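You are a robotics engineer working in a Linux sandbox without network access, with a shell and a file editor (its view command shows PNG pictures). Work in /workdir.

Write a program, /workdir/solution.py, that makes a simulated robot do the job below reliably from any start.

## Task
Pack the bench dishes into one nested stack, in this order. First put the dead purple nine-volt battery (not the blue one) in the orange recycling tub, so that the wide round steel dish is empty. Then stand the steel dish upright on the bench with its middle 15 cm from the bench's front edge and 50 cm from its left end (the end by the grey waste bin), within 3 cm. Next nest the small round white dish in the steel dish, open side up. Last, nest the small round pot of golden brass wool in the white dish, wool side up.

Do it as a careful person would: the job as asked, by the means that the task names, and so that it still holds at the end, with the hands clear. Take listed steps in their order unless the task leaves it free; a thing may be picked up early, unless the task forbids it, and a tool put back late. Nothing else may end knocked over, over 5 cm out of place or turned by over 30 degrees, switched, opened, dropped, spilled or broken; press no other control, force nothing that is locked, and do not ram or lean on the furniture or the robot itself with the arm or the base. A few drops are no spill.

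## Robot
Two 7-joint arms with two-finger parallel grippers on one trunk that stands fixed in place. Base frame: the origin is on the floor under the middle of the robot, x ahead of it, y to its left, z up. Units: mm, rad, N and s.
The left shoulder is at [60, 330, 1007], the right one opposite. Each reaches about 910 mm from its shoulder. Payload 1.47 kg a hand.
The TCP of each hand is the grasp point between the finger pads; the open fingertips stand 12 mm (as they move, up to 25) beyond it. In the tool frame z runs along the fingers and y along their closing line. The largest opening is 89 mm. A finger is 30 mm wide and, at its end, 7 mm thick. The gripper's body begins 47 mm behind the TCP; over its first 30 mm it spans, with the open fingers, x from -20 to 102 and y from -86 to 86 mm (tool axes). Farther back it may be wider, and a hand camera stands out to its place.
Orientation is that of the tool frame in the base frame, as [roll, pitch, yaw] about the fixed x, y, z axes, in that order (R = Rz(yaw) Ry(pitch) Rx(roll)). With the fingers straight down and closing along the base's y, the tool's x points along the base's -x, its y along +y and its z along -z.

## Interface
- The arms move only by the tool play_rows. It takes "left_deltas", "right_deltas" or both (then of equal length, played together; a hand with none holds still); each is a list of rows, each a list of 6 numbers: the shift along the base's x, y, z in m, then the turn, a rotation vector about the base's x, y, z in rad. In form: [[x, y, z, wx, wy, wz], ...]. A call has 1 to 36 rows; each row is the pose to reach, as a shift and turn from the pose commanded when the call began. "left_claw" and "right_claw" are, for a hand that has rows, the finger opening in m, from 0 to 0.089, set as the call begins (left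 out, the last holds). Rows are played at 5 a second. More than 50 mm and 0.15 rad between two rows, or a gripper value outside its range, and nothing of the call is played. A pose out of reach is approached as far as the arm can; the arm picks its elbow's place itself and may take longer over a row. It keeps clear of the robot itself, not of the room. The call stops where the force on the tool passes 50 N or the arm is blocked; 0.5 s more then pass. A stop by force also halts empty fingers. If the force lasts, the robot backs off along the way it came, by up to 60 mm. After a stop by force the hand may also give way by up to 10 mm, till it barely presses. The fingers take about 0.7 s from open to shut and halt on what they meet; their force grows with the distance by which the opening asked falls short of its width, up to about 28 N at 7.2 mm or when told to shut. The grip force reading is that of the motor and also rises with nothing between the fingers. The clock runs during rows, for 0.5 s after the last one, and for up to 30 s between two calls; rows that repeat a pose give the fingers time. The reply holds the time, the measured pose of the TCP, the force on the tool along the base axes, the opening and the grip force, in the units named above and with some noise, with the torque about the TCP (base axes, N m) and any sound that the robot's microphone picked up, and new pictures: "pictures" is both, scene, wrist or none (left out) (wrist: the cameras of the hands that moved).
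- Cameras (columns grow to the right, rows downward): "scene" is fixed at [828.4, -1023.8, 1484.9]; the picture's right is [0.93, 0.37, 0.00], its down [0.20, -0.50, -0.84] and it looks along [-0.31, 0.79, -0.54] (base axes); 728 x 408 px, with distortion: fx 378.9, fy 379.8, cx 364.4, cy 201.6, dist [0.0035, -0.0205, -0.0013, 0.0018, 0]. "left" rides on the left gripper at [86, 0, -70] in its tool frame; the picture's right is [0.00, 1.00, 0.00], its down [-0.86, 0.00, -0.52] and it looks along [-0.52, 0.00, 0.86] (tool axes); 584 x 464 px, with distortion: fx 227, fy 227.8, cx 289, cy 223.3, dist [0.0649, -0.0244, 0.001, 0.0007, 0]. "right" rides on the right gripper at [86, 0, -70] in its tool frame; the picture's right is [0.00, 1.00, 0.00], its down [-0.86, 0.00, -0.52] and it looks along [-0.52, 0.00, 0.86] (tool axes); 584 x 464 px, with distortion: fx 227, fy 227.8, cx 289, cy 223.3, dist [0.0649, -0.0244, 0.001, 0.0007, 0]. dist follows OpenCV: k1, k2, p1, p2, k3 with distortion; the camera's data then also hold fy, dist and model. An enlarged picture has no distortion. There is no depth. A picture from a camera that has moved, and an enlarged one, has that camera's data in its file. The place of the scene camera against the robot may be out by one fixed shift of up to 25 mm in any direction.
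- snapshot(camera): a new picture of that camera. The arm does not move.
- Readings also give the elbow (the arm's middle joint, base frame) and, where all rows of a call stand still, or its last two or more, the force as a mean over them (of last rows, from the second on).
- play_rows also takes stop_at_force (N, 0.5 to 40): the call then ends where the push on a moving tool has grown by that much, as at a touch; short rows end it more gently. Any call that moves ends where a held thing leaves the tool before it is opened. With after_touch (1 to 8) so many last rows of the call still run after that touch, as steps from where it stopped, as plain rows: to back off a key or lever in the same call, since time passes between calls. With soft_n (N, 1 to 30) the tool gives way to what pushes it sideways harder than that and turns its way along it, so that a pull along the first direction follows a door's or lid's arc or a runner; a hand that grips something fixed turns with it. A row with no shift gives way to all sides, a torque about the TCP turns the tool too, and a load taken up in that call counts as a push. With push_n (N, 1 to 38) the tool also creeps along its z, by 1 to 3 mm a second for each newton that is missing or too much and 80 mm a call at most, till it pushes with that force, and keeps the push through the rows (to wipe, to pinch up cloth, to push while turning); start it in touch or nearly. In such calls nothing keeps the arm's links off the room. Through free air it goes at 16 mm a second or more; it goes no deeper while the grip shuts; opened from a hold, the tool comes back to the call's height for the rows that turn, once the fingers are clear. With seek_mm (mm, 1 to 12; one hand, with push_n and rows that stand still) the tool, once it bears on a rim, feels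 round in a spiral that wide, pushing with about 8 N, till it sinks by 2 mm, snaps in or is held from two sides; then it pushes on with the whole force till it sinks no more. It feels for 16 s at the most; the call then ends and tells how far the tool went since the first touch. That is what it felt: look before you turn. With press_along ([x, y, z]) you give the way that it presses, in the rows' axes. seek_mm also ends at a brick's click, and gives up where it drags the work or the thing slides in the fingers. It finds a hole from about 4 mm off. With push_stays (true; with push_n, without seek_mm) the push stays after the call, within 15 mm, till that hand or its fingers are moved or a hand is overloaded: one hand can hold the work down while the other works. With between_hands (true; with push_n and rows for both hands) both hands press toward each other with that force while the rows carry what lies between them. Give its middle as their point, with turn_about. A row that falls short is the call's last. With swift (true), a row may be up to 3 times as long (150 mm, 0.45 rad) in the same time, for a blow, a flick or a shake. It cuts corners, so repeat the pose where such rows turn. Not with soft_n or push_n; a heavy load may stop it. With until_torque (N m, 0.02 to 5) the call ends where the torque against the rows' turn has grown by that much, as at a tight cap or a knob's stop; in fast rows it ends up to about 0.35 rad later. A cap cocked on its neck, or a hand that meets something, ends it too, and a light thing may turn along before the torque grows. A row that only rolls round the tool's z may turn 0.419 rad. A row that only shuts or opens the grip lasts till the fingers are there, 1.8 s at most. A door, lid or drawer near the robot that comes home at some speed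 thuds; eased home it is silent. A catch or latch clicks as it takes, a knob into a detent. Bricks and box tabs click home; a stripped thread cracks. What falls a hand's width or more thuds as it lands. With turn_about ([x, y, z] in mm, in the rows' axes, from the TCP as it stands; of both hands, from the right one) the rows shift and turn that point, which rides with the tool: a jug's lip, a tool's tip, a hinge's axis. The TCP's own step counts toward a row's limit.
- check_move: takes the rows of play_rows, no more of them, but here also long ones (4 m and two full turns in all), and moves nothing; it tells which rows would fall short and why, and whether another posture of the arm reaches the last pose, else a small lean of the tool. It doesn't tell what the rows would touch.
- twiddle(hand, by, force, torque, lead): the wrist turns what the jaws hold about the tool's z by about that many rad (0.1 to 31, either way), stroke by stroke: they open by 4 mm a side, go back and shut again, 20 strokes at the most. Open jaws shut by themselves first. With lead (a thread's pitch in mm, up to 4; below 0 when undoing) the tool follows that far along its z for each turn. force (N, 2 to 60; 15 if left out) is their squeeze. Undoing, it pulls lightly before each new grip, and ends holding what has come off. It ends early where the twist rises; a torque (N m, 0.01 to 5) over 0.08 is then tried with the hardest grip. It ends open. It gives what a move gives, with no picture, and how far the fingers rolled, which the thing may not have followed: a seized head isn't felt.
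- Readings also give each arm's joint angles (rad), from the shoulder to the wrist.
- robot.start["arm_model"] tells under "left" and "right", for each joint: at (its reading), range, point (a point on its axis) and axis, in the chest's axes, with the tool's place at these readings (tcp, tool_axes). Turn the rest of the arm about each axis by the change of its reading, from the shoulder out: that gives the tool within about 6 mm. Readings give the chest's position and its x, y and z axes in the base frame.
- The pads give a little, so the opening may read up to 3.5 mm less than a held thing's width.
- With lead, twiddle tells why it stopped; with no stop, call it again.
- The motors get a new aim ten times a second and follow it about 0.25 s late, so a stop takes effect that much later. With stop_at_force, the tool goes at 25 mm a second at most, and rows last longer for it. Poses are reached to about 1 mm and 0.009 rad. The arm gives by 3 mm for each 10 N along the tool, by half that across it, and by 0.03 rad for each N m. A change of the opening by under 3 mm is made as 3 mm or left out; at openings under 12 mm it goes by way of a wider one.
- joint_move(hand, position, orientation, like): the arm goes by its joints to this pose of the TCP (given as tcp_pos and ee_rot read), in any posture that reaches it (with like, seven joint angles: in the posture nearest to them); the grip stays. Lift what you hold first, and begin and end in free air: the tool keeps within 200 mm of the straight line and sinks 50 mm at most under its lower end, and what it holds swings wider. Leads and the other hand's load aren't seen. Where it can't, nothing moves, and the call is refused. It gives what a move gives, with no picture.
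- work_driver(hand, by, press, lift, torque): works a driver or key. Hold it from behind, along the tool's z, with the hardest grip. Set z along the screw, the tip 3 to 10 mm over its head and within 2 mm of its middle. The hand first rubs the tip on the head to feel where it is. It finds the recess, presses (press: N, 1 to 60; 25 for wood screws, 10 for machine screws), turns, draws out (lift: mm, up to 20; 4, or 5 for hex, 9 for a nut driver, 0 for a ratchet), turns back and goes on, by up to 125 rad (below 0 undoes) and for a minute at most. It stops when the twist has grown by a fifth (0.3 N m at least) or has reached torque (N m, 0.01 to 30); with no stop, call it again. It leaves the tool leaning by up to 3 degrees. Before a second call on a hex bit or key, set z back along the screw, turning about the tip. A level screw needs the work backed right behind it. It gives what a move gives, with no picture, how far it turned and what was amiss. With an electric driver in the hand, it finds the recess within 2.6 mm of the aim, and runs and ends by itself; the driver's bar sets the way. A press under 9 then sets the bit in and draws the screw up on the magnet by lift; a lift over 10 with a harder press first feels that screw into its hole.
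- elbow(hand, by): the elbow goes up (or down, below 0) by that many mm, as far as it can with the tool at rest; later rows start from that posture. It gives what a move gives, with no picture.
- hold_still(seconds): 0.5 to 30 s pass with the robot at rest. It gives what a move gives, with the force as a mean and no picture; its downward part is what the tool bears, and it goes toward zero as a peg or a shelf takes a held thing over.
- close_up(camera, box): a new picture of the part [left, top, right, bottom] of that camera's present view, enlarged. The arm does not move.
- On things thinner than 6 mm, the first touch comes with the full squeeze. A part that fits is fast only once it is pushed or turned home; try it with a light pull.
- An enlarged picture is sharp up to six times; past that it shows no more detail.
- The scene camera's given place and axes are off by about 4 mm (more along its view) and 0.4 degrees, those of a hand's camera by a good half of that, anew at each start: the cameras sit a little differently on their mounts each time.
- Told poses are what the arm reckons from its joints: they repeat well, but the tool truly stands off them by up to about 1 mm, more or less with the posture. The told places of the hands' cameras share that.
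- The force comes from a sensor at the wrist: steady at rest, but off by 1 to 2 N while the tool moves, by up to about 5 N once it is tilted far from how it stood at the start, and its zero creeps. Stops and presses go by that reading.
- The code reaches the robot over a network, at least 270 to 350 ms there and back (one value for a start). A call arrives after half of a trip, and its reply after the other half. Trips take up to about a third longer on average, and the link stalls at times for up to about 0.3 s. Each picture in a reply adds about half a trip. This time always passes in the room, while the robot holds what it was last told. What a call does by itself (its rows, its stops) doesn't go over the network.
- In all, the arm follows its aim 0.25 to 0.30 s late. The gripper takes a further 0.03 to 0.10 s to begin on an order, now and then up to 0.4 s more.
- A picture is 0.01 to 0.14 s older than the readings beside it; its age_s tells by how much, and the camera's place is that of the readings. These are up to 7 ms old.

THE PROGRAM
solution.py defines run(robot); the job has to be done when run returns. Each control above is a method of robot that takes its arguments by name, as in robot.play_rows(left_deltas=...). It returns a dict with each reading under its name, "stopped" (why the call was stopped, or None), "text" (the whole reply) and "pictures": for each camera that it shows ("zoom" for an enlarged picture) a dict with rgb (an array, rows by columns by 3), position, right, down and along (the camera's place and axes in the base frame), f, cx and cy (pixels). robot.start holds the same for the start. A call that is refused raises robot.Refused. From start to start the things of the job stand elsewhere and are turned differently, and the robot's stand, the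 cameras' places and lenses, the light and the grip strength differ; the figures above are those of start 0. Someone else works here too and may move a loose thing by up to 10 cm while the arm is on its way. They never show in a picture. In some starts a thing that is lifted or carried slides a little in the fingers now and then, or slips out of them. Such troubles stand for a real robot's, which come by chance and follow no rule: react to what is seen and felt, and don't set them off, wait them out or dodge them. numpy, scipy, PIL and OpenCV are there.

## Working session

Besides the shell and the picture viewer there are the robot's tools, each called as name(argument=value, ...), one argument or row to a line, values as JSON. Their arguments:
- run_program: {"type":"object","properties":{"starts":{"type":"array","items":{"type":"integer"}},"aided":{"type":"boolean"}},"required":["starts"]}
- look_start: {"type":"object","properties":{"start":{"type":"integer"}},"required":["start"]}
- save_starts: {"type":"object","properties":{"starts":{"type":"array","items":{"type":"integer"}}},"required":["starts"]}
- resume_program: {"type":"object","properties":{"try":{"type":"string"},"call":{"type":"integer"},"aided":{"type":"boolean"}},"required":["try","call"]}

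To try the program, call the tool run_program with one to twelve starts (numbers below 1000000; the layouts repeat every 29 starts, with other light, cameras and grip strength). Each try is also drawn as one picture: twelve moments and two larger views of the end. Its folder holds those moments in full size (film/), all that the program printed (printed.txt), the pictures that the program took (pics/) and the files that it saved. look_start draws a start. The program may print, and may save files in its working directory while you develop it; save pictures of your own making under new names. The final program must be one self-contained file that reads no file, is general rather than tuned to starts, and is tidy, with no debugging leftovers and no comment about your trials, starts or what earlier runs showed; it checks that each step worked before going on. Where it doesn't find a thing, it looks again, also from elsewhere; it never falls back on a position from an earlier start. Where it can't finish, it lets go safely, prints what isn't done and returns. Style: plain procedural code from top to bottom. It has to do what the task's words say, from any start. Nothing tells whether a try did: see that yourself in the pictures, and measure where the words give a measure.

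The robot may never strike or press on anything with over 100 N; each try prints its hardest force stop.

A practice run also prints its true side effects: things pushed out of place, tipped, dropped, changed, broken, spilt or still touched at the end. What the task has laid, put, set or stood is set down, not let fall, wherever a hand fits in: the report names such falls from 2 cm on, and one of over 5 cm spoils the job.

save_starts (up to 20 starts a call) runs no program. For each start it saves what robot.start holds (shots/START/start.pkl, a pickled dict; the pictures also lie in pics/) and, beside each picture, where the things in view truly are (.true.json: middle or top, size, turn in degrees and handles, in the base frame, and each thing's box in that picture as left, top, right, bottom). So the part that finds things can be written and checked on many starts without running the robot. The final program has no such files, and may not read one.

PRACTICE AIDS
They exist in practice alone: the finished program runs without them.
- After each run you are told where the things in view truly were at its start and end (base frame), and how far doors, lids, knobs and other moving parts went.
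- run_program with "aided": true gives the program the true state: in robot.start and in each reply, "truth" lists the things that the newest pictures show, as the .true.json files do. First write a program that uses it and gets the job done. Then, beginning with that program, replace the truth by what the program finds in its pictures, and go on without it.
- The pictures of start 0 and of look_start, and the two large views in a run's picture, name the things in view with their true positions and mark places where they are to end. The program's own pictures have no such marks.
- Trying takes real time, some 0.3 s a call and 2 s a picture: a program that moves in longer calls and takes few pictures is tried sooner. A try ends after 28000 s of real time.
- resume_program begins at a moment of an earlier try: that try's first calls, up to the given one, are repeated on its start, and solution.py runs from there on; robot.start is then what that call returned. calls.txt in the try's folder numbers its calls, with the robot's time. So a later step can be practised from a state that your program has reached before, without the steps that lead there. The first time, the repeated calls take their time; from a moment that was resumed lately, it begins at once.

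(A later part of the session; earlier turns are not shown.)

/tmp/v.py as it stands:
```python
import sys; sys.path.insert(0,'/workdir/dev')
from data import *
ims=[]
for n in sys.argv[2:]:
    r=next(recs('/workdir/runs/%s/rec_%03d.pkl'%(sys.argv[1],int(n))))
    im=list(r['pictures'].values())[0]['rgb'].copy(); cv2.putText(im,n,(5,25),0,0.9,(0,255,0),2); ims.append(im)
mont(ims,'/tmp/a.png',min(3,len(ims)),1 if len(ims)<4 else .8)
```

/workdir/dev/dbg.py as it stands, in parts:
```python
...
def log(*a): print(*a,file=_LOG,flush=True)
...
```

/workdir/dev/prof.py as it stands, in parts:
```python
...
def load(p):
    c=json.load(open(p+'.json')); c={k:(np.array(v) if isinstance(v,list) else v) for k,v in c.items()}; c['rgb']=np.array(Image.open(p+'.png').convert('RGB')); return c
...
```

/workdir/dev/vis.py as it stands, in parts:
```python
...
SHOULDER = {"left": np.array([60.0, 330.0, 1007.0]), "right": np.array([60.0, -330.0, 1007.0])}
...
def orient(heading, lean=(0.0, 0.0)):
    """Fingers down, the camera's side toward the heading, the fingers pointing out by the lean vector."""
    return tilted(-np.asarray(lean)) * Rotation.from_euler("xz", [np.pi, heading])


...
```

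```bash
cd /workdir && awk '/STAGE brass/{n++} n==2' runs/017_start72/log.txt | grep -v "pic [0-9]*$" | grep -v "steel dish\|white dish\|parts dish\|has_moved" | cut -c1-190 | head -60; echo ======; awk '/STAGE white/{n++} n==1' runs/017_start73/log.txt | grep -v "steel dish\|pic [0-9]*$" | cut -c1-200 | head -40
```

```text
STAGE brass wool pot 98.67050958975999
t256.4 right n5 at [627.5, -58.0, 998.2] F [0.2, -0.4, 0.1] w 75.5 g 0.0 j7 0.028  
        true brass wool pot [626.0, -86.0, 932.0] 167.0 90
t258.1 right n4 at [627.6, -58.0, 998.2] F [0.2, -0.5, 0.1] w 75.5 g 0.0 j7 0.028  
t259.9 right n5 at [623.3, -60.8, 1033.1] F [0.2, -0.4, 0.0] w 75.5 g 0.1 j7 0.023  
  ## find ('upturned pot', 2, None)
  ## find ('brass wool pot', 2, None)
  ## find ('upturned pot', 4, None)
  ## find ('brass wool pot', 4, None)
  ## find ('brass wool pot', 4, 'brass wool pot top [624.6 -97.7 931.9] yaw 0 tilt [-0.37 -1.53] h26 s1.00')
  ## find ('brass wool pot', 4, 'brass wool pot top [625.3 -96.6 929.6] yaw 50 tilt [-0.38 -1.53] h26 s0.96')
  ## plan_stand_up [([625.4, -96.3, 939.5], [-1.81, 0.11, 0.43]), ([600.4, -236.5, 936.7], [-0.75, 0.82, -0.77]), ([622.7, -257.4, 941.9], [-0.75, -0.32, 0.3]), ([606.3, -241.9, 925.7], [-0.
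  ## stands_there (True, 'brass wool pot top [624.8 -92.6 929.6] yaw 66 tilt [-0.38 -1.53] h26 s1.00', array([625.3, -96.6, 929.6]))
t315.6 right n14 at [625.6, -96.1, 940.0] F [0.4, -0.2, 0.1] w 83.6 g 0.1 j7 1.529  
t317.7 right n4 at [625.8, -96.1, 940.1] F [-0.1, -0.6, 0.3] w 63.6 g 28.6 j7 1.524  
        true brass wool pot [628.0, -86.0, 932.0] 165.0 90
  ## pick_up True
t319.7 right n6 at [625.1, -95.8, 984.3] F [0.3, -0.5, -1.6] w 63.6 g 27.7 j7 1.59  
        true brass wool pot [628.0, -85.0, 976.0] 165.0 90
t324.7 right n21 at [606.8, -241.4, 966.2] F [-0.3, -0.2, -0.8] w 63.6 g 27.3 j7 1.194  
        true brass wool pot [613.0, -247.0, 956.0] -139.0 1
t328.3 right n15 at [606.8, -242.5, 923.6] F [0.4, -0.1, -0.9] w 63.6 g 27.8 j7 1.251 stopped in row 13 (right hand): the force on the tool changed by as mu 
        true brass wool pot [613.0, -248.0, 913.0] -139.0 0
  ## lower (np.True_, np.float64(-2.1))
t330.2 right n4 at [606.5, -241.9, 924.0] F [0.3, -0.1, 0.5] w 84.0 g 0.0 j7 1.253  
t333.8 right n14 at [515.7, -156.7, 982.8] F [0.4, -0.4, 0.5] w 84.0 g 0.1 j7 1.271  
  ## find ('brass wool pot', 2, 'brass wool pot top [ 612.3 -248.3  926.3] yaw 20 tilt [-0.  0.] h26 s0.81')
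  ## plan_carry {'tcp': [609.3, -248.8, 934.1], 'turn': [0.15, 0.15, 0.02], 'held_turn': [0.15, 0.15, 0.02], 'width': 64.0, 'opening': 86.0, 'release': 69.0, 'cost': 2.3, 'rise': 64.2, 'drop
  ## stands_there (True, 'brass wool pot top [ 612.6 -248.   926.3] yaw 26 tilt [-0.  0.] h26 s1.00', array([ 612.3, -248.3,  926.3]))
t352.6 right n14 at [609.0, -248.8, 934.0] F [0.3, -0.3, 0.3] w 86.7 g 0.0 j7 0.394  
  ## stands_there (True, 'brass wool pot top [ 612.5 -248.2  926.4] yaw 11 tilt [-0.  0.] h26 s1.00', array([ 612.3, -248.3,  926.3]))
  ## pick_up True
t357.3 right n8 at [609.0, -248.4, 998.3] F [0.4, -0.3, -1.5] w 63.9 g 28.0 j7 0.337  
        true brass wool pot [613.0, -248.0, 977.0] -139.0 0
        true brass wool pot [645.0, 9.0, 977.0] -139.0 0
t362.8 right n3 at [641.6, 8.7, 998.5] F [0.5, -0.3, -1.6] w 63.9 g 27.7 j7 0.848  
t367.4 right n19 at [609.5, -248.5, 998.1] F [0.6, -0.3, -1.3] w 63.6 g 26.6 j7 0.709  
        true brass wool pot [613.0, -248.0, 976.0] -143.0 0
t372.0 right n20 at [609.8, -248.7, 934.7] F [0.4, -0.1, 0.4] w 63.6 g 27.1 j7 0.745 stopped in row 19 (right hand): the force on the tool changed by as mu 
        true brass wool pot [613.0, -248.0, 913.0] -143.0 0
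  ## lower (np.True_, np.float64(0.6))
t373.8 right n4 at [609.6, -248.9, 934.5] F [0.4, -0.3, 0.2] w 68.7 g 0.0 j7 0.742  
        true brass wool pot [614.0, -248.0, 913.0] -143.0 0
t376.3 right n8 at [599.8, -249.6, 996.5] F [0.2, -0.1, 0.3] w 68.7 g 0.0 j7 0.721  
  ## find ('brass wool pot', 2, 'brass wool pot top [ 611.8 -244.7  927.7] yaw 4 tilt [-0.11  0.81] h26 s1.00')
  ## find ('brass wool pot', 4, 'brass wool pot top [ 613.1 -248.3  926.3] yaw -20 tilt [-0.  0.] h26 s0.89')
  ## find ('brass wool pot', 4, 'brass wool pot top [ 613.6 -248.7  926.2] yaw -23 tilt [-0.  0.] h26 s0.82')
  ## plan_carry {'tcp': [610.6, -249.2, 933.9], 'turn': [0.15, 0.15, 0.02], 'held_turn': [0.15, 0.15, 0.02], 'width': 64.0, 'opening': 86.0, 'release': 69.0, 'cost': 2.2, 'rise': 64.3, 'drop
  ## stands_there (True, 'brass wool pot top [ 613.3 -247.7  926.2] yaw -29 tilt [-0.  0.] h26 s1.00', array([ 613.6, -248.7,  926.2]))
t407.8 right n14 at [610.5, -248.4, 934.0] F [0.3, -0.1, 0.0] w 85.7 g 0.0 j7 0.744  
        true brass wool pot [613.0, -248.0, 913.0] -143.0 0
  ## stands_there (True, 'brass wool pot top [ 612.8 -248.3  926.2] yaw -14 tilt [-0.  0.] h26 s1.00', array([ 613.6, -248.7,  926.2]))
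  ## pick_up True
t412.5 right n8 at [610.5, -249.3, 998.2] F [0.5, -0.2, -1.5] w 63.2 g 27.8 j7 0.707  
        true brass wool pot [613.0, -249.0, 977.0] -143.0 0
        true brass wool pot [644.0, 10.0, 977.0] -143.0 0
t417.8 right n3 at [641.5, 9.9, 998.1] F [0.3, 0.0, -1.5] w 63.2 g 27.8 j7 0.846  
        true brass wool pot [644.0, 10.0, 977.0] -143.0 1
t422.5 right n19 at [610.4, -249.9, 998.1] F [0.5, -0.1, -1.4] w 63.2 g 27.4 j7 0.7  
        true brass wool pot [614.0, -250.0, 977.0] -143.0 0
======
STAGE white dish 84.90386466678723
t205.8 right n5 at [478.7, -100.3, 1001.5] F [-0.4, -0.4, -0.1] w 18.9 g 0.0 j7 1.829  
        true oil dish [523.0, -120.0, 939.0] 42.0 50
t207.5 right n4 at [478.7, -100.3, 1001.5] F [-0.3, -0.3, 0.0] w 18.9 g 0.0 j7 1.829  
t209.4 right n5 at [464.7, -104.8, 1034.6] F [-0.4, -0.4, 0.1] w 18.9 g 0.1 j7 1.806  
  ## find ('white dish', 2, None)
  ## find ('white dish', 2, None)
  ## find ('white dish', 2, None)
  ## find ('white dish', 2, None)
  ## find ('white dish', 2, 'white dish top [ 521.2 -128.9  948.4] yaw -23 tilt [-0.19 -0.87] h30 s0.97')
  ## find ('white dish', 2, 'white dish top [ 520.5 -129.6  948.3] yaw 1 tilt [-0.18 -0.84] h30 s0.97')
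  ## plan_carry {'tcp': [486.1, -159.3, 921.3], 'turn': [-0.87, 0.51, 1.1], 'held_turn': [-0.87, 0.51, 1.1], 'width': 7.0, 'opening': 34.0, 'release': 15.0, 'cost': 2.4, 'rise': 59.8, 'drop': 47.1, 'e
  ## stands_there (False, 'white dish top [ 521.3 -124.4  948.3] yaw -14 tilt [-0.18 -0.84] h30 s0.92', array([ 520.5, -129.6,  948.3]))
  ## pick_up False
  ## find ('white dish', 2, 'white dish top [ 520.2 -130.5  949.2] yaw 33 tilt [-0.18 -0.84] h30 s0.97')
  ## plan_carry {'tcp': [503.3, -168.6, 916.8], 'turn': [-0.41, 0.34, 1.21], 'held_turn': [-0.41, 0.34, 1.21], 'width': 7.0, 'opening': 34.0, 'release': 15.0, 'cost': 2.5, 'rise': 58.8, 'drop': 47.1, 
  ## stands_there (True, 'white dish top [ 520.3 -133.5  949.2] yaw 25 tilt [-0.18 -0.84] h30 s0.83', array([ 520.2, -130.5,  949.2]))
t298.2 right n35 at [476.6, -263.3, 949.2] F [-1.5, 0.3, 3.3] w 33.7 g 0.1 j7 -0.733 stopped in row 22 (right hand): the force on the tool changed by as mu 
t299.9 right n4 at [476.6, -263.4, 949.2] F [-1.3, 1.0, 3.1] w 33.7 g 0.1 j7 -0.733  
t303.0 right n11 at [450.1, -353.1, 979.3] F [-0.9, 0.2, 0.6] w 34.0 g 0.0 j7 -0.707  
  ## pick_up False
  ## find ('white dish', 2, 'white dish top [ 520.5 -130.3  949.2] yaw 26 tilt [-0.17 -0.85] h30 s0.96')
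  ## plan_carry {'tcp': [486.0, -159.9, 922.3], 'turn': [2.26, 0.5, 1.11], 'held_turn': [2.26, 0.5, 1.11], 'width': 7.0, 'opening': 34.0, 'release': 15.0, 'cost': 2.6, 'rise': 58.6, 'drop': 47.2, 'end
  ## pick_up False
  ## find ('white dish', 2, 'white dish top [ 520.3 -129.9  948. ] yaw 6 tilt [-0.19 -0.85] h30 s0.98')
  ## plan_carry {'tcp': [523.4, -171.7, 915.9], 'turn': [0.07, 0.16, 1.25], 'held_turn': [0.07, 0.16, 1.25], 'width': 7.0, 'opening': 34.0, 'release': 15.0, 'cost': 2.6, 'rise': 60.1, 'drop': 47.1, 'e
  ## stands_there (True, 'white dish top [ 520.2 -126.4  948. ] yaw 22 tilt [-0.19 -0.85] h30 s0.88', array([ 520.3, -129.9,  948. ]))
t345.9 right n35 at [511.1, -264.8, 948.2] F [-1.6, 1.3, 3.8] w 33.3 g 0.1 j7 -0.962 stopped in row 24 (right hand): the force on the tool changed by as mu 
t347.6 right n4 at [511.0, -264.9, 948.3] F [-0.9, 0.8, 4.6] w 33.3 g 0.1 j7 -0.962  
t350.7 right n11 at [499.5, -360.6, 978.6] F [-0.8, 0.2, 0.6] w 34.0 g 0.1 j7 -0.911  
  ## pick_up False
  ## find ('white dish', 2, 'white dish top [ 520.4 -130.5  949.2] yaw -28 tilt [-0.18 -0.84] h30 s0.94')
  ## plan_carry {'tcp': [486.0, -160.0, 922.1], 'turn': [-0.88, 0.51, 1.1], 'held_turn': [-0.88, 0.51, 1.1], 'width': 7.0, 'opening': 34.0, 'release': 15.0, 'cost': 2.7, 'rise': 58.7, 'drop': 47.2, 'e
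  ## stands_there (False, 'white dish top [ 518.6 -136.7  949.1] yaw -28 tilt [-0.18 -0.84] h30 s0.88', array([ 520.4, -130.5,  949.2]))
  ## pick_up False
  ## find ('white dish', 2, 'white dish top [ 520.4 -130.3  948.8] yaw -16 tilt [-0.18 -0.85] h30 s0.97')
  ## plan_carry {'tcp': [542.6, -170.7, 923.0], 'turn': [0.53, -0.04, 1.21], 'held_turn': [0.53, -0.04, 1.21], 'width': 7.0, 'opening': 34.0, 'release': 15.0, 'cost': 2.8, 'rise': 58.8, 'drop': 47.1, 
  ## stands_there (True, 'white dish top [ 520.9 -129.4  948.8] yaw -2 tilt [-0.18 -0.85] h30 s0.92', array([ 520.4, -130.3,  948.8]))
t392.7 right n34 at [544.6, -214.1, 940.5] F [-1.3, -0.3, 3.0] w 33.7 g 0.3 j7 -1.04 stopped in row 26 (right hand): the force on the tool changed by as mu 
t394.4 right n4 at [544.7, -214.2, 940.5] F [-1.1, 0.3, 3.2] w 33.7 g 0.0 j7 -1.04  
```

```bash
cd /workdir && awk '/STAGE brass/{n++} n==2' runs/017_start72/log.txt | grep -B4 "has_moved" | cut -c1-190 | head -40; python3 /tmp/v.py 017_start62 14 19 24; cp /tmp/a.png /tmp/b.png
```

```text
        true brass wool pot [619.0, -194.0, 976.0] -144.0 0
t507.1 right n12 at [641.5, 12.6, 998.4] F [0.2, 0.1, -1.6] w 63.6 g 27.8 j7 0.754  pic 94
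        true brass wool pot [644.0, 13.0, 977.0] -144.0 0
  ## stands_there (True, 'steel dish top [645.3  21.3 941.1] yaw 0 tilt [ 0. -0.] h41 s0.77', array([645.7,  20.7, 941.1]))
  ## has_moved False
```

View /tmp/b.png

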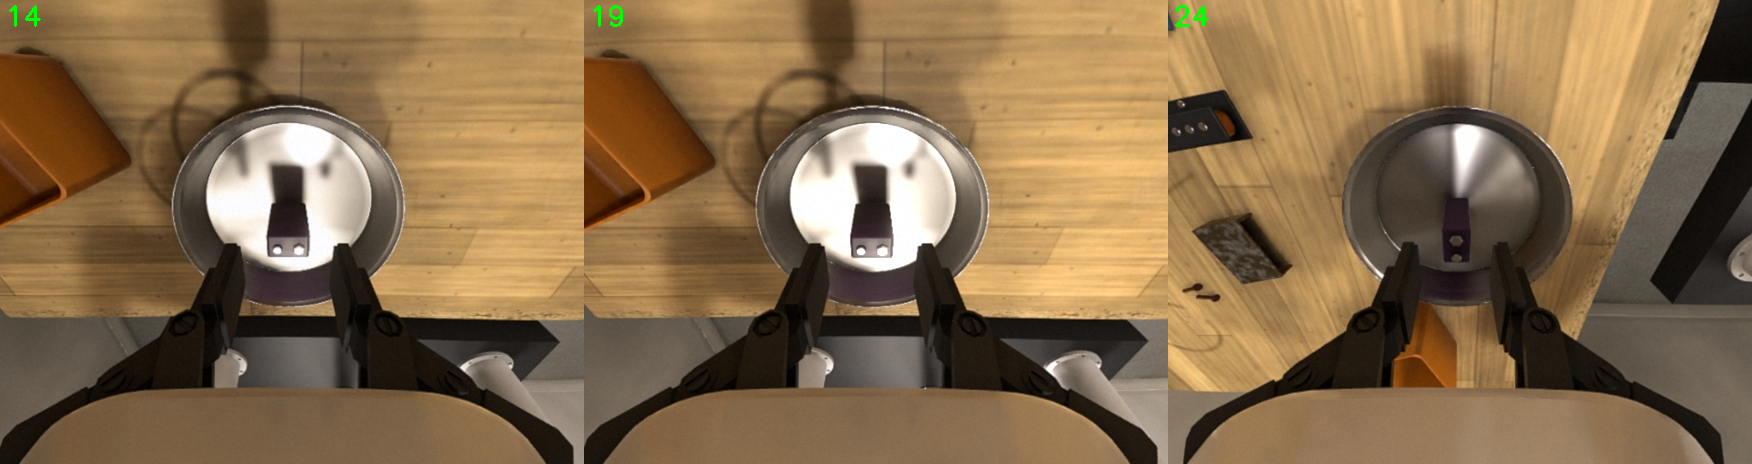

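```bash
cd /workdir && awk '/STAGE brass/{n++} n==2' runs/017_start72/log.txt | grep -A7 "plan_carry" | cut -c1-330 | head -0; grep -n "t35[2-9]\|t36[0-3]" runs/017_start72/log.txt | cut -c1-200; grep "plan_carry" runs/017_start72/log.txt | tail -7 | cut -c1-400; grep -n "360\.\|361\.\|359\." runs/017_start72/calls.txt | cut -c1-600
```

```text
220:t352.6 right n14 at [609.0, -248.8, 934.0] F [0.3, -0.3, 0.3] w 86.7 g 0.0 j7 0.394  
221:t354.7 right n4 at [609.1, -248.7, 934.1] F [0.4, -0.3, 0.3] w 63.9 g 27.7 j7 0.401  pic 64
224:t357.3 right n8 at [609.0, -248.4, 998.3] F [0.4, -0.3, -1.5] w 63.9 g 28.0 j7 0.337  
226:t361.1 right n15 at [641.9, 8.4, 998.3] F [0.3, -0.2, -1.4] w 63.9 g 28.4 j7 0.848  pic 65
228:t362.8 right n3 at [641.6, 8.7, 998.5] F [0.5, -0.3, -1.6] w 63.9 g 27.7 j7 0.848  
  ## plan_carry {'tcp': [591.4, -22.0, 982.4], 'turn': [-1.01, 0.17, -0.13], 'held_turn': [-1.01, 0.17, -0.13], 'width': 7.0, 'opening': 34.0, 'release': 15.0, 'cost': 2.1, 'rise': 45.2, 'drop': 47.0, 'end_tcp': [600.5, -4.8, 954.1], 'end_turn': [-1.05, 0.35, 0.2]}
  ## plan_carry {'tcp': [714.0, -461.7, 933.8], 'turn': [-0.2, 0.15, -0.03], 'held_turn': [-0.2, 0.15, -0.03], 'width': 64.0, 'opening': 86.0, 'release': 69.0, 'cost': 2.0, 'rise': 64.1, 'drop': 43.0, 'end_tcp': [642.1, 20.2, 954.9], 'end_turn': [-0.2, 0.15, -0.03]}
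  ## plan_carry {'tcp': [649.9, -29.2, 979.7], 'turn': [0.47, 0.15, 0.16], 'held_turn': [0.47, 0.15, 0.16], 'width': 64.0, 'opening': 86.0, 'release': 69.0, 'cost': 2.0, 'rise': 20.6, 'drop': 43.1, 'end_tcp': [642.7, 17.0, 954.8], 'end_turn': [0.47, 0.13, 0.07]}
  ## plan_carry {'tcp': [609.3, -248.8, 934.1], 'turn': [0.15, 0.15, 0.02], 'held_turn': [0.15, 0.15, 0.02], 'width': 64.0, 'opening': 86.0, 'release': 69.0, 'cost': 2.3, 'rise': 64.2, 'drop': 43.1, 'end_tcp': [642.2, 18.3, 955.2], 'end_turn': [0.15, 0.15, 0.02]}
  ## plan_carry {'tcp': [610.6, -249.2, 933.9], 'turn': [0.15, 0.15, 0.02], 'held_turn': [0.15, 0.15, 0.02], 'width': 64.0, 'opening': 86.0, 'release': 69.0, 'cost': 2.2, 'rise': 64.3, 'drop': 43.0, 'end_tcp': [642.2, 18.0, 955.1], 'end_turn': [0.15, 0.15, 0.02]}
  ## plan_carry {'tcp': [610.7, -249.7, 934.2], 'turn': [0.14, 0.15, 0.02], 'held_turn': [0.14, 0.15, 0.02], 'width': 64.0, 'opening': 86.0, 'release': 69.0, 'cost': 2.3, 'rise': 63.8, 'drop': 43.1, 'end_tcp': [642.2, 18.3, 954.8], 'end_turn': [0.14, 0.15, 0.02]}
  ## plan_carry {'tcp': [615.9, -194.7, 933.9], 'turn': [0.24, 0.15, 0.04], 'held_turn': [0.24, 0.15, 0.04], 'width': 64.0, 'opening': 86.0, 'release': 69.0, 'cost': 2.3, 'rise': 64.0, 'drop': 43.0, 'end_tcp': [642.3, 17.9, 954.8], 'end_turn': [0.24, 0.15, 0.04]}
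113:113 361.1 s play_rows
```

```bash
cd /workdir/dev && cat > /tmp/reach.py <<'E'
import sys,glob,re,ast; sys.path.insert(0,'/workdir/dev')
import vis as V, numpy as np
def stretch(hand,tcp,turn):
    f=turn.apply(V.UP); w=tcp-247*f-V.SHOULDER[hand]; a=w@f
    return np.hypot(a,np.linalg.norm(w-a*f)-76)
rows=[]
for f in sorted(glob.glob('/workdir/runs/01[1-7]_*/log.txt')):
    p=None;k=-1
    for l in open(f):
        if 'plan_carry {' in l: p=ast.literal_eval(l[l.index('{'):].replace('np.float64','')); k=-1
        elif 'plan_stand' in l: p=None
        elif 'pick_up True' in l and p: k=0
        elif 'STAGE' in l: p=None
        elif l.startswith('t') and p and k>=0:
            m=re.match(r't[\d.]+ (\w+) n(\d+) at (\[.*?\]).* w ([\d.]+)',l); k+=1
            hand=m.group(1); at=np.array(eval(m.group(3)))
            if k<=2 and float(m.group(4))>2 and (k==1 or 'pic' in l):
                tcp=np.array(p['tcp'])+p['rise']*V.UP if k==1 else np.array(p['end_tcp'])+p['drop']*V.UP
                t=p['held_turn'] if k==1 else p['end_turn']
                turn=V.orient(t[0],t[1:])
                rows.append((round(stretch(hand,tcp,turn),1),round(np.linalg.norm(at-tcp),1),f[14:25],hand,k,tcp.tolist(),t,p['width']))
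rows.sort(reverse=True)
for r in rows[:45]: print(r)
print('far',[r for r in rows[45:] if r[1]>4])
E
python3 /tmp/reach.py
```

```text
(np.float64(630.8), np.float64(1.1), '015_start59', 'left', 1, [731.7, 336.1, 1017.6999999999999], [1.07, 0.07, 0.13], 26.0)
(np.float64(629.4), np.float64(0.8), '015_start59', 'left', 2, [730.2, 337.1, 1017.9], [1.08, 0.07, 0.13], 26.0)
(np.float64(628.4), np.float64(0.5), '012_start55', 'right', 1, [714.5, -390.0, 998.8], [-0.09, 0.0, -0.0], 64.0)
(np.float64(621.4), np.float64(0.5), '016_start59', 'left', 1, [732.7, 245.2, 1017.8], [-1.57, 0.15, 0.15], 17.0)
(np.float64(620.2), np.float64(1.2), '015_start59', 'left', 1, [741.3, 285.7, 1018.0], [-0.23, 0.15, -0.03], 26.0)
(np.float64(618.3), np.float64(0.5), '016_start59', 'left', 2, [729.2, 332.4, 1017.7], [-1.31, 0.11, 0.18], 17.0)
(np.float64(616.7), np.float64(0.5), '015_start61', 'right', 2, [636.7, -41.3, 997.9], [0.05, 0.0, -0.0], 64.0)
(np.float64(615.9), np.float64(0.5), '016_start59', 'right', 2, [632.9, -35.9, 998.1], [0.25, 0.0, -0.0], 64.0)
(np.float64(615.4), np.float64(0.8), '015_start59', 'left', 1, [691.4, 394.3, 1018.1], [1.07, -0.0, 0.0], 26.0)
(np.float64(615.2), np.float64(0.6), '016_start67', 'left', 2, [686.2, 432.6, 1017.8], [0.01, 0.0, -0.0], 17.0)
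(np.float64(614.0), np.float64(0.5), '013_start55', 'right', 1, [743.1, -298.4, 998.1], [0.05, 0.15, 0.01], 64.0)
(np.float64(613.8), np.float64(1.0), '015_start59', 'left', 2, [689.4, 395.8, 1018.2], [1.08, 0.0, -0.0], 26.0)
(np.float64(613.6), np.float64(1.5), '011_start38', 'right', 2, [643.1, 17.2, 998.6], [0.08, 0.15, 0.01], 64.0)
(np.float64(613.1), np.float64(0.6), '011_start35', 'right', 2, [595.7, 22.0, 998.0], [-0.23, -0.0, -0.0], 64.0)
(np.float64(612.0), np.float64(9.9), '017_start72', 'right', 2, [642.2, 18.3, 998.3000000000001], [0.15, 0.15, 0.02], 64.0)
(np.float64(611.8), np.float64(8.2), '017_start72', 'right', 2, [642.2, 18.3, 997.9], [0.14, 0.15, 0.02], 64.0)
(np.float64(611.8), np.float64(8.0), '017_start72', 'right', 2, [642.2, 18.0, 998.1], [0.15, 0.15, 0.02], 64.0)
(np.float64(610.4), np.float64(0.4), '015_start65', 'right', 2, [644.2, 15.6, 1001.7], [0.44, 0.14, 0.06], 64.0)
(np.float64(609.6), np.float64(0.9), '017_start67', 'right', 2, [638.4, 17.0, 998.0], [0.08, 0.15, 0.01], 64.0)
(np.float64(609.5), np.float64(0.7), '012_start48', 'right', 2, [642.9, 18.5, 997.0], [0.24, 0.15, 0.04], 64.0)
(np.float64(609.0), np.float64(5.4), '017_start72', 'right', 2, [642.3, 17.9, 997.8], [0.24, 0.15, 0.04], 64.0)
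(np.float64(607.0), np.float64(0.7), '012_start54', 'right', 2, [642.4, -79.2, 998.8], [-0.39, -0.0, -0.0], 64.0)
(np.float64(606.0), np.float64(0.6), '012_start55', 'right', 2, [640.8, -78.3, 998.7], [-0.09, -0.0, -0.0], 64.0)
(np.float64(603.9), np.float64(0.8), '015_start59', 'left', 1, [681.8, 342.8, 1018.2], [-0.49, 0.0, 0.0], 26.0)
(np.float64(599.3), np.float64(1.2), '011_start32', 'right', 2, [647.7, -30.7, 998.1], [-0.19, 0.15, -0.03], 64.0)
(np.float64(597.7), np.float64(0.8), '017_start72', 'right', 1, [714.0, -461.7, 997.9], [-0.2, 0.15, -0.03], 64.0)
(np.float64(594.0), np.float64(0.6), '011_start42', 'left', 2, [704.2, 307.2, 1027.1], [-0.53, 0.13, -0.08], 26.0)
(np.float64(590.9), np.float64(0.5), '012_start52', 'right', 2, [597.2, -27.6, 998.9], [-0.0, -0.0, -0.0], 64.0)
(np.float64(590.2), np.float64(0.9), '011_start32', 'left', 2, [685.5, 334.8, 1027.1], [1.04, 0.08, 0.13], 26.0)
(np.float64(590.0), np.float64(0.5), '012_start56', 'right', 2, [595.8, -26.4, 998.1], [-0.32, -0.0, -0.0], 64.0)
(np.float64(589.8), np.float64(1.1), '012_start50', 'right', 2, [597.2, -29.6, 998.3], [-0.2, -0.0, -0.0], 64.0)
(np.float64(588.8), np.float64(0.5), '012_start48', 'right', 1, [699.2, -174.7, 997.0], [0.24, 0.15, 0.03], 64.0)
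(np.float64(588.6), np.float64(0.7), '013_start48', 'right', 1, [699.1, -174.7, 996.9], [0.24, 0.15, 0.03], 64.0)
(np.float64(587.8), np.float64(0.7), '012_start55', 'left', 2, [697.2, 329.8, 1032.4], [0.26, 0.14, 0.04], 26.0)
(np.float64(586.6), np.float64(0.5), '014_start55', 'right', 1, [711.6, -389.9, 997.9], [-0.09, 0.15, -0.01], 64.0)
(np.float64(586.5), np.float64(0.1), '012_start51', 'right', 2, [592.1, -28.0, 998.5], [-0.3, -0.0, -0.0], 64.0)
(np.float64(585.9), np.float64(0.5), '016_start67', 'left', 1, [650.6, 213.1, 1017.9000000000001], [-1.56, -0.0, -0.0], 17.0)
(np.float64(585.8), np.float64(0.9), '012_start57', 'right', 2, [591.8, -28.8, 998.2], [-0.12, -0.0, -0.0], 64.0)
(np.float64(585.3), np.float64(0.5), '013_start55', 'left', 2, [697.2, 330.0, 1032.5], [0.25, 0.15, 0.04], 26.0)
(np.float64(585.2), np.float64(1.1), '014_start55', 'left', 2, [697.1, 329.8, 1032.6], [0.26, 0.15, 0.04], 26.0)
(np.float64(585.0), np.float64(1.0), '011_start42', 'right', 2, [589.6, -26.9, 998.4], [-0.2, -0.0, -0.0], 64.0)
(np.float64(584.9), np.float64(0.4), '011_start33', 'right', 2, [592.0, -31.3, 998.4], [0.2, 0.0, -0.0], 64.0)
(np.float64(583.9), np.float64(0.9), '017_start67', 'left', 1, [640.0, 210.5, 1032.9], [0.0, -0.0, -0.0], 26.0)
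(np.float64(583.6), np.float64(0.6), '017_start72', 'left', 1, [639.5, 209.9, 1032.9], [-0.01, -0.0, -0.0], 26.0)
(np.float64(583.6), np.float64(0.6), '016_start68', 'right', 2, [575.0, -32.9, 1001.3000000000001], [0.42, 0.16, -0.37], 7.0)
far [(np.float64(551.5), np.float64(250.3), '011_start44', 'right', 2, [546.8, -27.6, 998.9], [-0.33, -0.0, -0.0], 64.0), (np.float64(465.6), np.float64(15.2), '011_start31', 'right', 1, [534.8, -359.3, 998.6999999999999], [-0.06, 0.0, -0.0], 64.0)]
```

```bash
cd /workdir/dev && python3 - <<'E'
import pickle,glob
for run,ns in (('017_start72',(30,36,40,44,48,52,56,58,60,62,63,64,65,66,67,94,95,96)),('017_start67',range(62,71))):
    for n in ns:
        try: r=pickle.load(open(f'/workdir/runs/{run}/rec_{n:03d}.pkl','rb'))
        except: continue
        print(run,n,r['clock'],r['right_tcp_pos'],r['right_joint angles'],r['right_elbow'])
r=pickle.load(open('/workdir/shots/0/start.pkl','rb'))
print([j['range'] for j in r['arm_model']['right']['joints']] if 'joints' in r['arm_model']['right'] else r['arm_model']['right'])
E
```

```text
017_start72 30 168.1 [639.5, -88.4, 1042.9] [0.035, 0.302, 0.41, 1.562, -0.098, 1.0, -0.087] [192.0, -304.9, 1272.1]
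017_start72 36 200.9 [566.5, 102.4, 1042.9] [0.428, 0.457, 0.394, 1.344, -0.251, 1.086, 0.276] [209.0, -240.1, 1249.0]
017_start72 40 211.6 [674.0, -363.6, 1042.6] [-0.094, 0.237, 0.065, 1.623, -0.079, 0.986, 0.204] [180.2, -337.9, 1279.1]
017_start72 44 238.8 [545.7, 66.2, 1043.2] [0.412, 0.295, 0.34, 1.559, -0.183, 1.014, 0.257] [174.0, -260.9, 1272.9]
017_start72 48 261.9 [547.3, 66.4, 1042.5] [0.436, 0.302, 0.314, 1.546, -0.178, 1.023, 0.26] [175.2, -258.1, 1272.1]
017_start72 52 273.8 [475.5, -78.4, 1042.6] [0.223, -0.154, 0.223, 2.056, 0.279, 1.031, -0.904] [63.0, -316.8, 1304.0]
017_start72 56 298.6 [550.7, -283.3, 1043.0] [0.559, 0.099, -0.632, 1.738, 0.353, 1.403, -1.859] [136.9, -319.1, 1294.0]
017_start72 58 311.8 [619.1, -122.7, 994.3] [1.121, 0.489, -1.119, 1.682, 0.925, 1.234, 1.562] [171.2, -208.2, 1255.0]
017_start72 60 341.2 [638.9, -88.4, 1043.0] [1.15, 0.438, -0.974, 1.539, 0.497, 1.086, -0.438] [161.1, -210.0, 1259.9]
017_start72 62 346.1 [559.9, -341.2, 1042.3] [1.356, -0.517, -1.185, 2.053, -0.559, 1.037, 0.216] [80.0, -465.0, 1271.9]
017_start72 63 348.7 [600.4, -250.0, 996.9] [2.119, -0.41, -1.791, 1.827, -0.475, 1.105, 0.321] [169.9, -412.0, 1270.9]
017_start72 64 354.7 [609.1, -248.7, 934.1] [2.224, -0.501, -1.915, 1.895, -0.593, 0.983, 0.401] [194.1, -424.1, 1256.0]
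017_start72 65 361.1 [641.9, 8.4, 998.3] [3.06, -1.14, -1.552, 1.044, -1.312, 1.7, 0.848] [328.9, -299.0, 1130.1]
017_start72 66 379.4 [546.4, 65.9, 1043.5] [2.889, -1.066, -1.391, 1.47, -1.283, 1.56, 0.75] [316.8, -343.0, 1156.9]
017_start72 67 381.8 [639.9, -88.0, 1041.9] [2.581, -1.14, -1.337, 1.47, -1.286, 1.557, 0.463] [308.0, -425.9, 1139.9]
017_start72 94 507.1 [641.5, 12.6, 998.4] [3.065, -1.117, -1.595, 1.038, -1.262, 1.667, 0.754] [326.9, -298.1, 1134.0]
017_start72 95 516.7 [546.5, 65.2, 1043.2] [2.876, -1.04, -1.412, 1.485, -1.264, 1.532, 0.756] [312.9, -345.0, 1163.1]
017_start72 96 519.2 [640.1, -87.6, 1041.8] [2.576, -1.112, -1.365, 1.468, -1.251, 1.532, 0.454] [305.0, -425.0, 1147.0]
017_start67 62 305.3 [599.9, 133.5, 1037.8] [1.012, 0.7, -0.386, 0.998, -0.042, 1.199, 1.045] [196.0, -149.1, 1200.1]
017_start67 63 308.2 [536.1, -126.0, 1042.4] [0.972, -0.045, -0.476, 1.943, -0.271, 1.038, 0.901] [99.1, -316.0, 1301.9]
017_start67 64 314.8 [432.8, -346.3, 1043.5] [1.15, -0.81, -1.004, 2.155, -0.374, 1.412, -1.251] [22.1, -524.1, 1230.0]
017_start67 65 317.7 [699.3, -341.5, 1042.2] [2.403, -0.874, -1.916, 1.052, -0.527, 1.522, -1.368] [268.1, -452.1, 1180.9]
017_start67 66 322.4 [557.6, -288.9, 996.5] [1.822, 0.154, -1.796, 2.028, 0.182, 1.004, -0.133] [101.0, -285.0, 1298.0]
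017_start67 67 328.4 [568.6, -289.1, 933.9] [1.979, -0.227, -1.843, 2.096, -0.302, 0.852, 0.216] [138.0, -383.0, 1288.9]
017_start67 68 335.7 [638.2, 16.1, 998.1] [1.044, 0.775, -0.862, 1.098, 0.536, 1.34, 0.216] [210.0, -152.0, 1192.9]
017_start67 69 345.5 [544.4, 64.1, 1042.7] [1.473, 0.419, -0.96, 1.562, 0.367, 1.045, -0.07] [117.1, -188.2, 1262.0]
017_start67 70 348.0 [636.7, -90.3, 1042.7] [1.141, 0.419, -0.953, 1.553, 0.476, 1.077, -0.429] [159.9, -214.0, 1261.9]
{'at': [1.01491, -0.30631, -0.33441, 1.6832, -0.10053, 1.7483, -2.4651], 'range': [[-3.05433, 3.05433], [-2.02458, 2.05949], [-3.05433, 3.05433], [-0.05236, 3.15905], [-3.05433, 3.05433], [-1.65806, 3.10669], [-3.05433, 3.05433]], 'point': [[60.0, -330.0, 0.0], [60.0, -330.0, 0.0], [13.4, -405.1, 279.4], [53.0, -374.0, 294.3], [310.0, -177.3, 430.6], [310.0, -177.3, 430.6], [369.2, -129.7, 333.6]], 'axis': [[0.0, 0.0, 1.0], [-0.8495, 0.5277, 0.0], [-0.1591, -0.2562, 0.9534], [-0.6373, 0.7642, 0.099], [0.7671, 0.6169, 0.1762], [-0.6267, 0.7793, 0.0002], [-0.0003, 0.0, -1.0]], 'slides': [False, False, False, False, False, False, False], 'tcp': [369.1, -129.7, 183.8], 'tool_axes': [[-1.0, -0.0007, 0.0003], [-0.0007, 1.0, 0.0], [-0.0003, 0.0, -1.0]]}
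```

```bash
cd /workdir/dev && python3 - <<'E'
import pickle,glob,numpy as np
for d in sorted(glob.glob('/workdir/runs/01[1-7]_*')):
    J={'left':[],'right':[]}
    for f in sorted(glob.glob(d+'/rec_*.pkl')):
        r=pickle.load(open(f,'rb'))
        for h in J:
            if h+'_joint angles' in r: J[h].append(r[h+'_joint angles'])
    L,R=np.array(J['left']),np.array(J['right'])
    print(d[14:], 'L j1 %.1f..%.1f j3 %.1f..%.1f'%(L[:,0].min(),L[:,0].max(),L[:,2].min(),L[:,2].max()),' R j1 %.1f..%.1f j3 %.1f..%.1f'%(R[:,0].min(),R[:,0].max(),R[:,2].min(),R[:,2].max()), '<<' if max(abs(L[:,0]).max(),abs(R[:,0]).max())>1.7 else '')
r=pickle.load(open('/workdir/runs/011_start33/rec_006.pkl','rb')); print(r['left_joint angles'],r['right_joint angles'],r['left_tcp_pos'],r['right_tcp_pos'])
r=pickle.load(open('/workdir/runs/017_start72/rec_006.pkl','rb')); print(r['left_joint angles'],r['right_joint angles'],r['left_tcp_pos'],r['right_tcp_pos'])
E
```

```text
011_start31 L j1 -0.2..0.7 j3 -0.2..0.4  R j1 0.1..1.2 j3 -0.6..0.1 
011_start32 L j1 0.2..1.0 j3 -0.5..-0.1  R j1 0.0..1.1 j3 -0.6..0.1 
011_start33 L j1 0.1..0.8 j3 -0.4..0.2  R j1 -0.2..1.1 j3 -0.5..0.3 
011_start34 L j1 0.1..1.0 j3 -0.5..0.2  R j1 -0.7..0.7 j3 -0.2..0.9 
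011_start35 L j1 0.1..0.8 j3 -0.3..0.1  R j1 -0.3..0.8 j3 -0.3..0.5 
011_start37 L j1 -0.6..0.6 j3 -0.1..0.4  R j1 -0.0..1.2 j3 -0.6..0.2 
011_start38 L j1 0.1..1.2 j3 -0.6..-0.0  R j1 0.0..1.1 j3 -0.5..0.3 
011_start39 L j1 -0.1..0.8 j3 -0.4..0.3  R j1 -0.2..1.2 j3 -0.6..0.3 
011_start40 L j1 0.3..1.2 j3 -0.7..-0.1  R j1 0.0..1.1 j3 -0.6..0.4 
011_start41 L j1 -0.0..0.8 j3 -0.4..0.3  R j1 -0.2..1.2 j3 -0.5..0.3 
011_start42 L j1 0.2..1.1 j3 -0.6..-0.0  R j1 0.0..1.3 j3 -0.7..0.2 
011_start44 L j1 -0.1..1.0 j3 -0.5..0.6  R j1 -0.2..1.2 j3 -0.6..0.3 
012_start46 L j1 -0.1..0.6 j3 -0.3..0.5  R j1 0.0..1.2 j3 -0.5..0.3 
012_start47 L j1 0.1..0.9 j3 -0.4..0.2  R j1 -0.1..1.3 j3 -0.6..0.2 
012_start48 L j1 -0.5..0.5 j3 -0.3..0.1  R j1 -0.0..0.9 j3 -0.4..0.3 
012_start49 L j1 -0.2..0.7 j3 -0.2..0.8  R j1 -0.0..1.2 j3 -0.6..0.3 
012_start50 L j1 -0.2..0.8 j3 -0.3..0.3  R j1 0.0..1.2 j3 -0.6..0.2 
012_start51 L j1 -0.1..0.7 j3 -0.3..0.2  R j1 -0.2..1.2 j3 -0.6..0.3 
012_start52 L j1 -0.0..1.1 j3 -0.5..0.2  R j1 -0.4..0.7 j3 -0.2..0.7 
012_start54 L j1 -0.0..0.6 j3 -0.2..0.4  R j1 -0.2..1.2 j3 -0.5..0.2 
012_start55 L j1 -0.1..0.6 j3 -0.2..0.3  R j1 -0.2..1.2 j3 -0.7..0.3 
012_start56 L j1 0.3..1.4 j3 -0.9..-0.1  R j1 -0.6..0.8 j3 -0.2..0.8 
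012_start57 L j1 -0.2..0.7 j3 -0.2..0.6  R j1 -0.1..1.1 j3 -0.5..0.4 
012_start58 L j1 0.3..1.1 j3 -0.5..-0.1  R j1 0.0..1.1 j3 -0.5..0.3 
013_start46 L j1 -0.1..0.6 j3 -0.3..0.5  R j1 0.0..3.1 j3 -2.6..0.3 <<
013_start47 L j1 0.1..0.9 j3 -0.4..0.5  R j1 -0.1..3.1 j3 -2.0..0.2 <<
013_start48 L j1 -0.5..0.5 j3 -0.3..0.2  R j1 -0.1..1.1 j3 -0.6..0.5 
013_start50 L j1 -0.2..0.8 j3 -0.3..0.3  R j1 -0.0..3.1 j3 -1.9..0.2 <<
013_start52 L j1 -0.1..1.1 j3 -0.5..0.2  R j1 -0.4..1.3 j3 -0.6..0.7 
013_start55 L j1 -0.1..0.6 j3 -0.2..0.3  R j1 -0.2..1.6 j3 -1.4..0.3 
014_start47 L j1 0.1..0.9 j3 -0.4..0.3  R j1 -0.1..2.8 j3 -1.9..0.2 <<
014_start50 L j1 -0.2..0.8 j3 -0.3..0.4  R j1 -0.1..2.9 j3 -2.3..0.2 <<
014_start55 L j1 -0.1..0.6 j3 -0.2..0.3  R j1 -0.2..1.2 j3 -0.6..0.3 
015_start59 L j1 -2.6..0.9 j3 -0.4..1.9  R j1 0.0..1.0 j3 -0.5..-0.1 <<
015_start60 L j1 0.1..0.9 j3 -0.5..0.2  R j1 0.1..1.4 j3 -1.2..0.0 
015_start61 L j1 -0.6..0.4 j3 -0.1..0.4  R j1 0.0..3.1 j3 -2.0..0.2 <<
015_start62 L j1 -0.0..1.0 j3 -0.5..0.3  R j1 -0.1..1.1 j3 -0.5..0.5 
015_start63 L j1 0.0..0.8 j3 -0.4..0.3  R j1 -0.1..1.1 j3 -0.5..0.5 
015_start64 L j1 -0.1..0.7 j3 -0.2..0.4  R j1 -2.0..1.0 j3 -0.5..2.2 <<
015_start65 L j1 0.1..1.2 j3 -0.7..-0.1  R j1 0.0..3.1 j3 -2.3..0.0 <<
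015_start66 L j1 0.1..0.7 j3 -0.3..0.3  R j1 -0.1..1.3 j3 -0.6..0.3 
016_start59 L j1 -0.0..0.9 j3 -0.4..0.2  R j1 0.0..1.6 j3 -1.2..0.3 
016_start62 L j1 -0.1..1.0 j3 -0.5..0.4  R j1 0.0..1.1 j3 -0.5..0.3 
016_start63 L j1 0.0..0.8 j3 -0.4..0.2  R j1 -0.2..1.1 j3 -0.5..0.5 
016_start64 L j1 -0.0..0.7 j3 -0.2..0.2  R j1 0.0..1.0 j3 -0.4..0.4 
016_start67 L j1 0.2..1.4 j3 -0.9..-0.3  R j1 0.0..1.0 j3 -0.5..0.3 
016_start68 L j1 -0.2..0.7 j3 -0.3..0.4  R j1 -0.2..1.2 j3 -0.6..0.3 
016_start69 L j1 0.4..1.2 j3 -0.6..-0.1  R j1 0.0..1.4 j3 -1.0..0.3 
016_start70 L j1 -0.0..0.9 j3 -0.5..0.3  R j1 0.1..3.1 j3 -3.1..0.1 <<
017_start62 L j1 0.2..1.0 j3 -0.5..0.0  R j1 0.0..1.1 j3 -0.6..0.1 
017_start64 L j1 -0.0..0.7 j3 -0.2..0.2  R j1 -0.2..1.0 j3 -0.4..0.4 
017_start67 L j1 0.4..1.4 j3 -0.9..-0.4  R j1 0.0..2.4 j3 -1.9..0.3 <<
017_start70 L j1 0.2..0.9 j3 -0.5..0.0  R j1 -0.0..2.8 j3 -2.6..0.2 <<
017_start71 L j1 0.3..1.2 j3 -0.6..-0.1  R j1 -0.1..1.1 j3 -0.5..0.3 
017_start72 L j1 0.1..1.0 j3 -0.5..-0.1  R j1 -0.3..3.1 j3 -1.9..0.5 <<
017_start73 L j1 -0.1..0.8 j3 -0.4..0.2  R j1 0.1..2.9 j3 -3.1..0.2 <<
017_start74 L j1 0.0..0.8 j3 -0.4..0.2  R j1 -0.4..1.1 j3 -0.6..0.6 
[0.269, -0.162, -0.157, 1.707, -0.035, 1.293, 0.023] [0.44, -0.183, -0.384, 1.712, -0.087, 1.302, 0.065] [549.4, 285.7, 1177.3] [548.4, -330.5, 1177.7]
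[0.333, -0.166, -0.215, 1.707, -0.042, 1.295, 0.037] [0.136, -0.173, -0.12, 1.719, -0.024, 1.29, 0.021] [549.0, 285.6, 1177.6] [548.6, -330.2, 1177.7]
```

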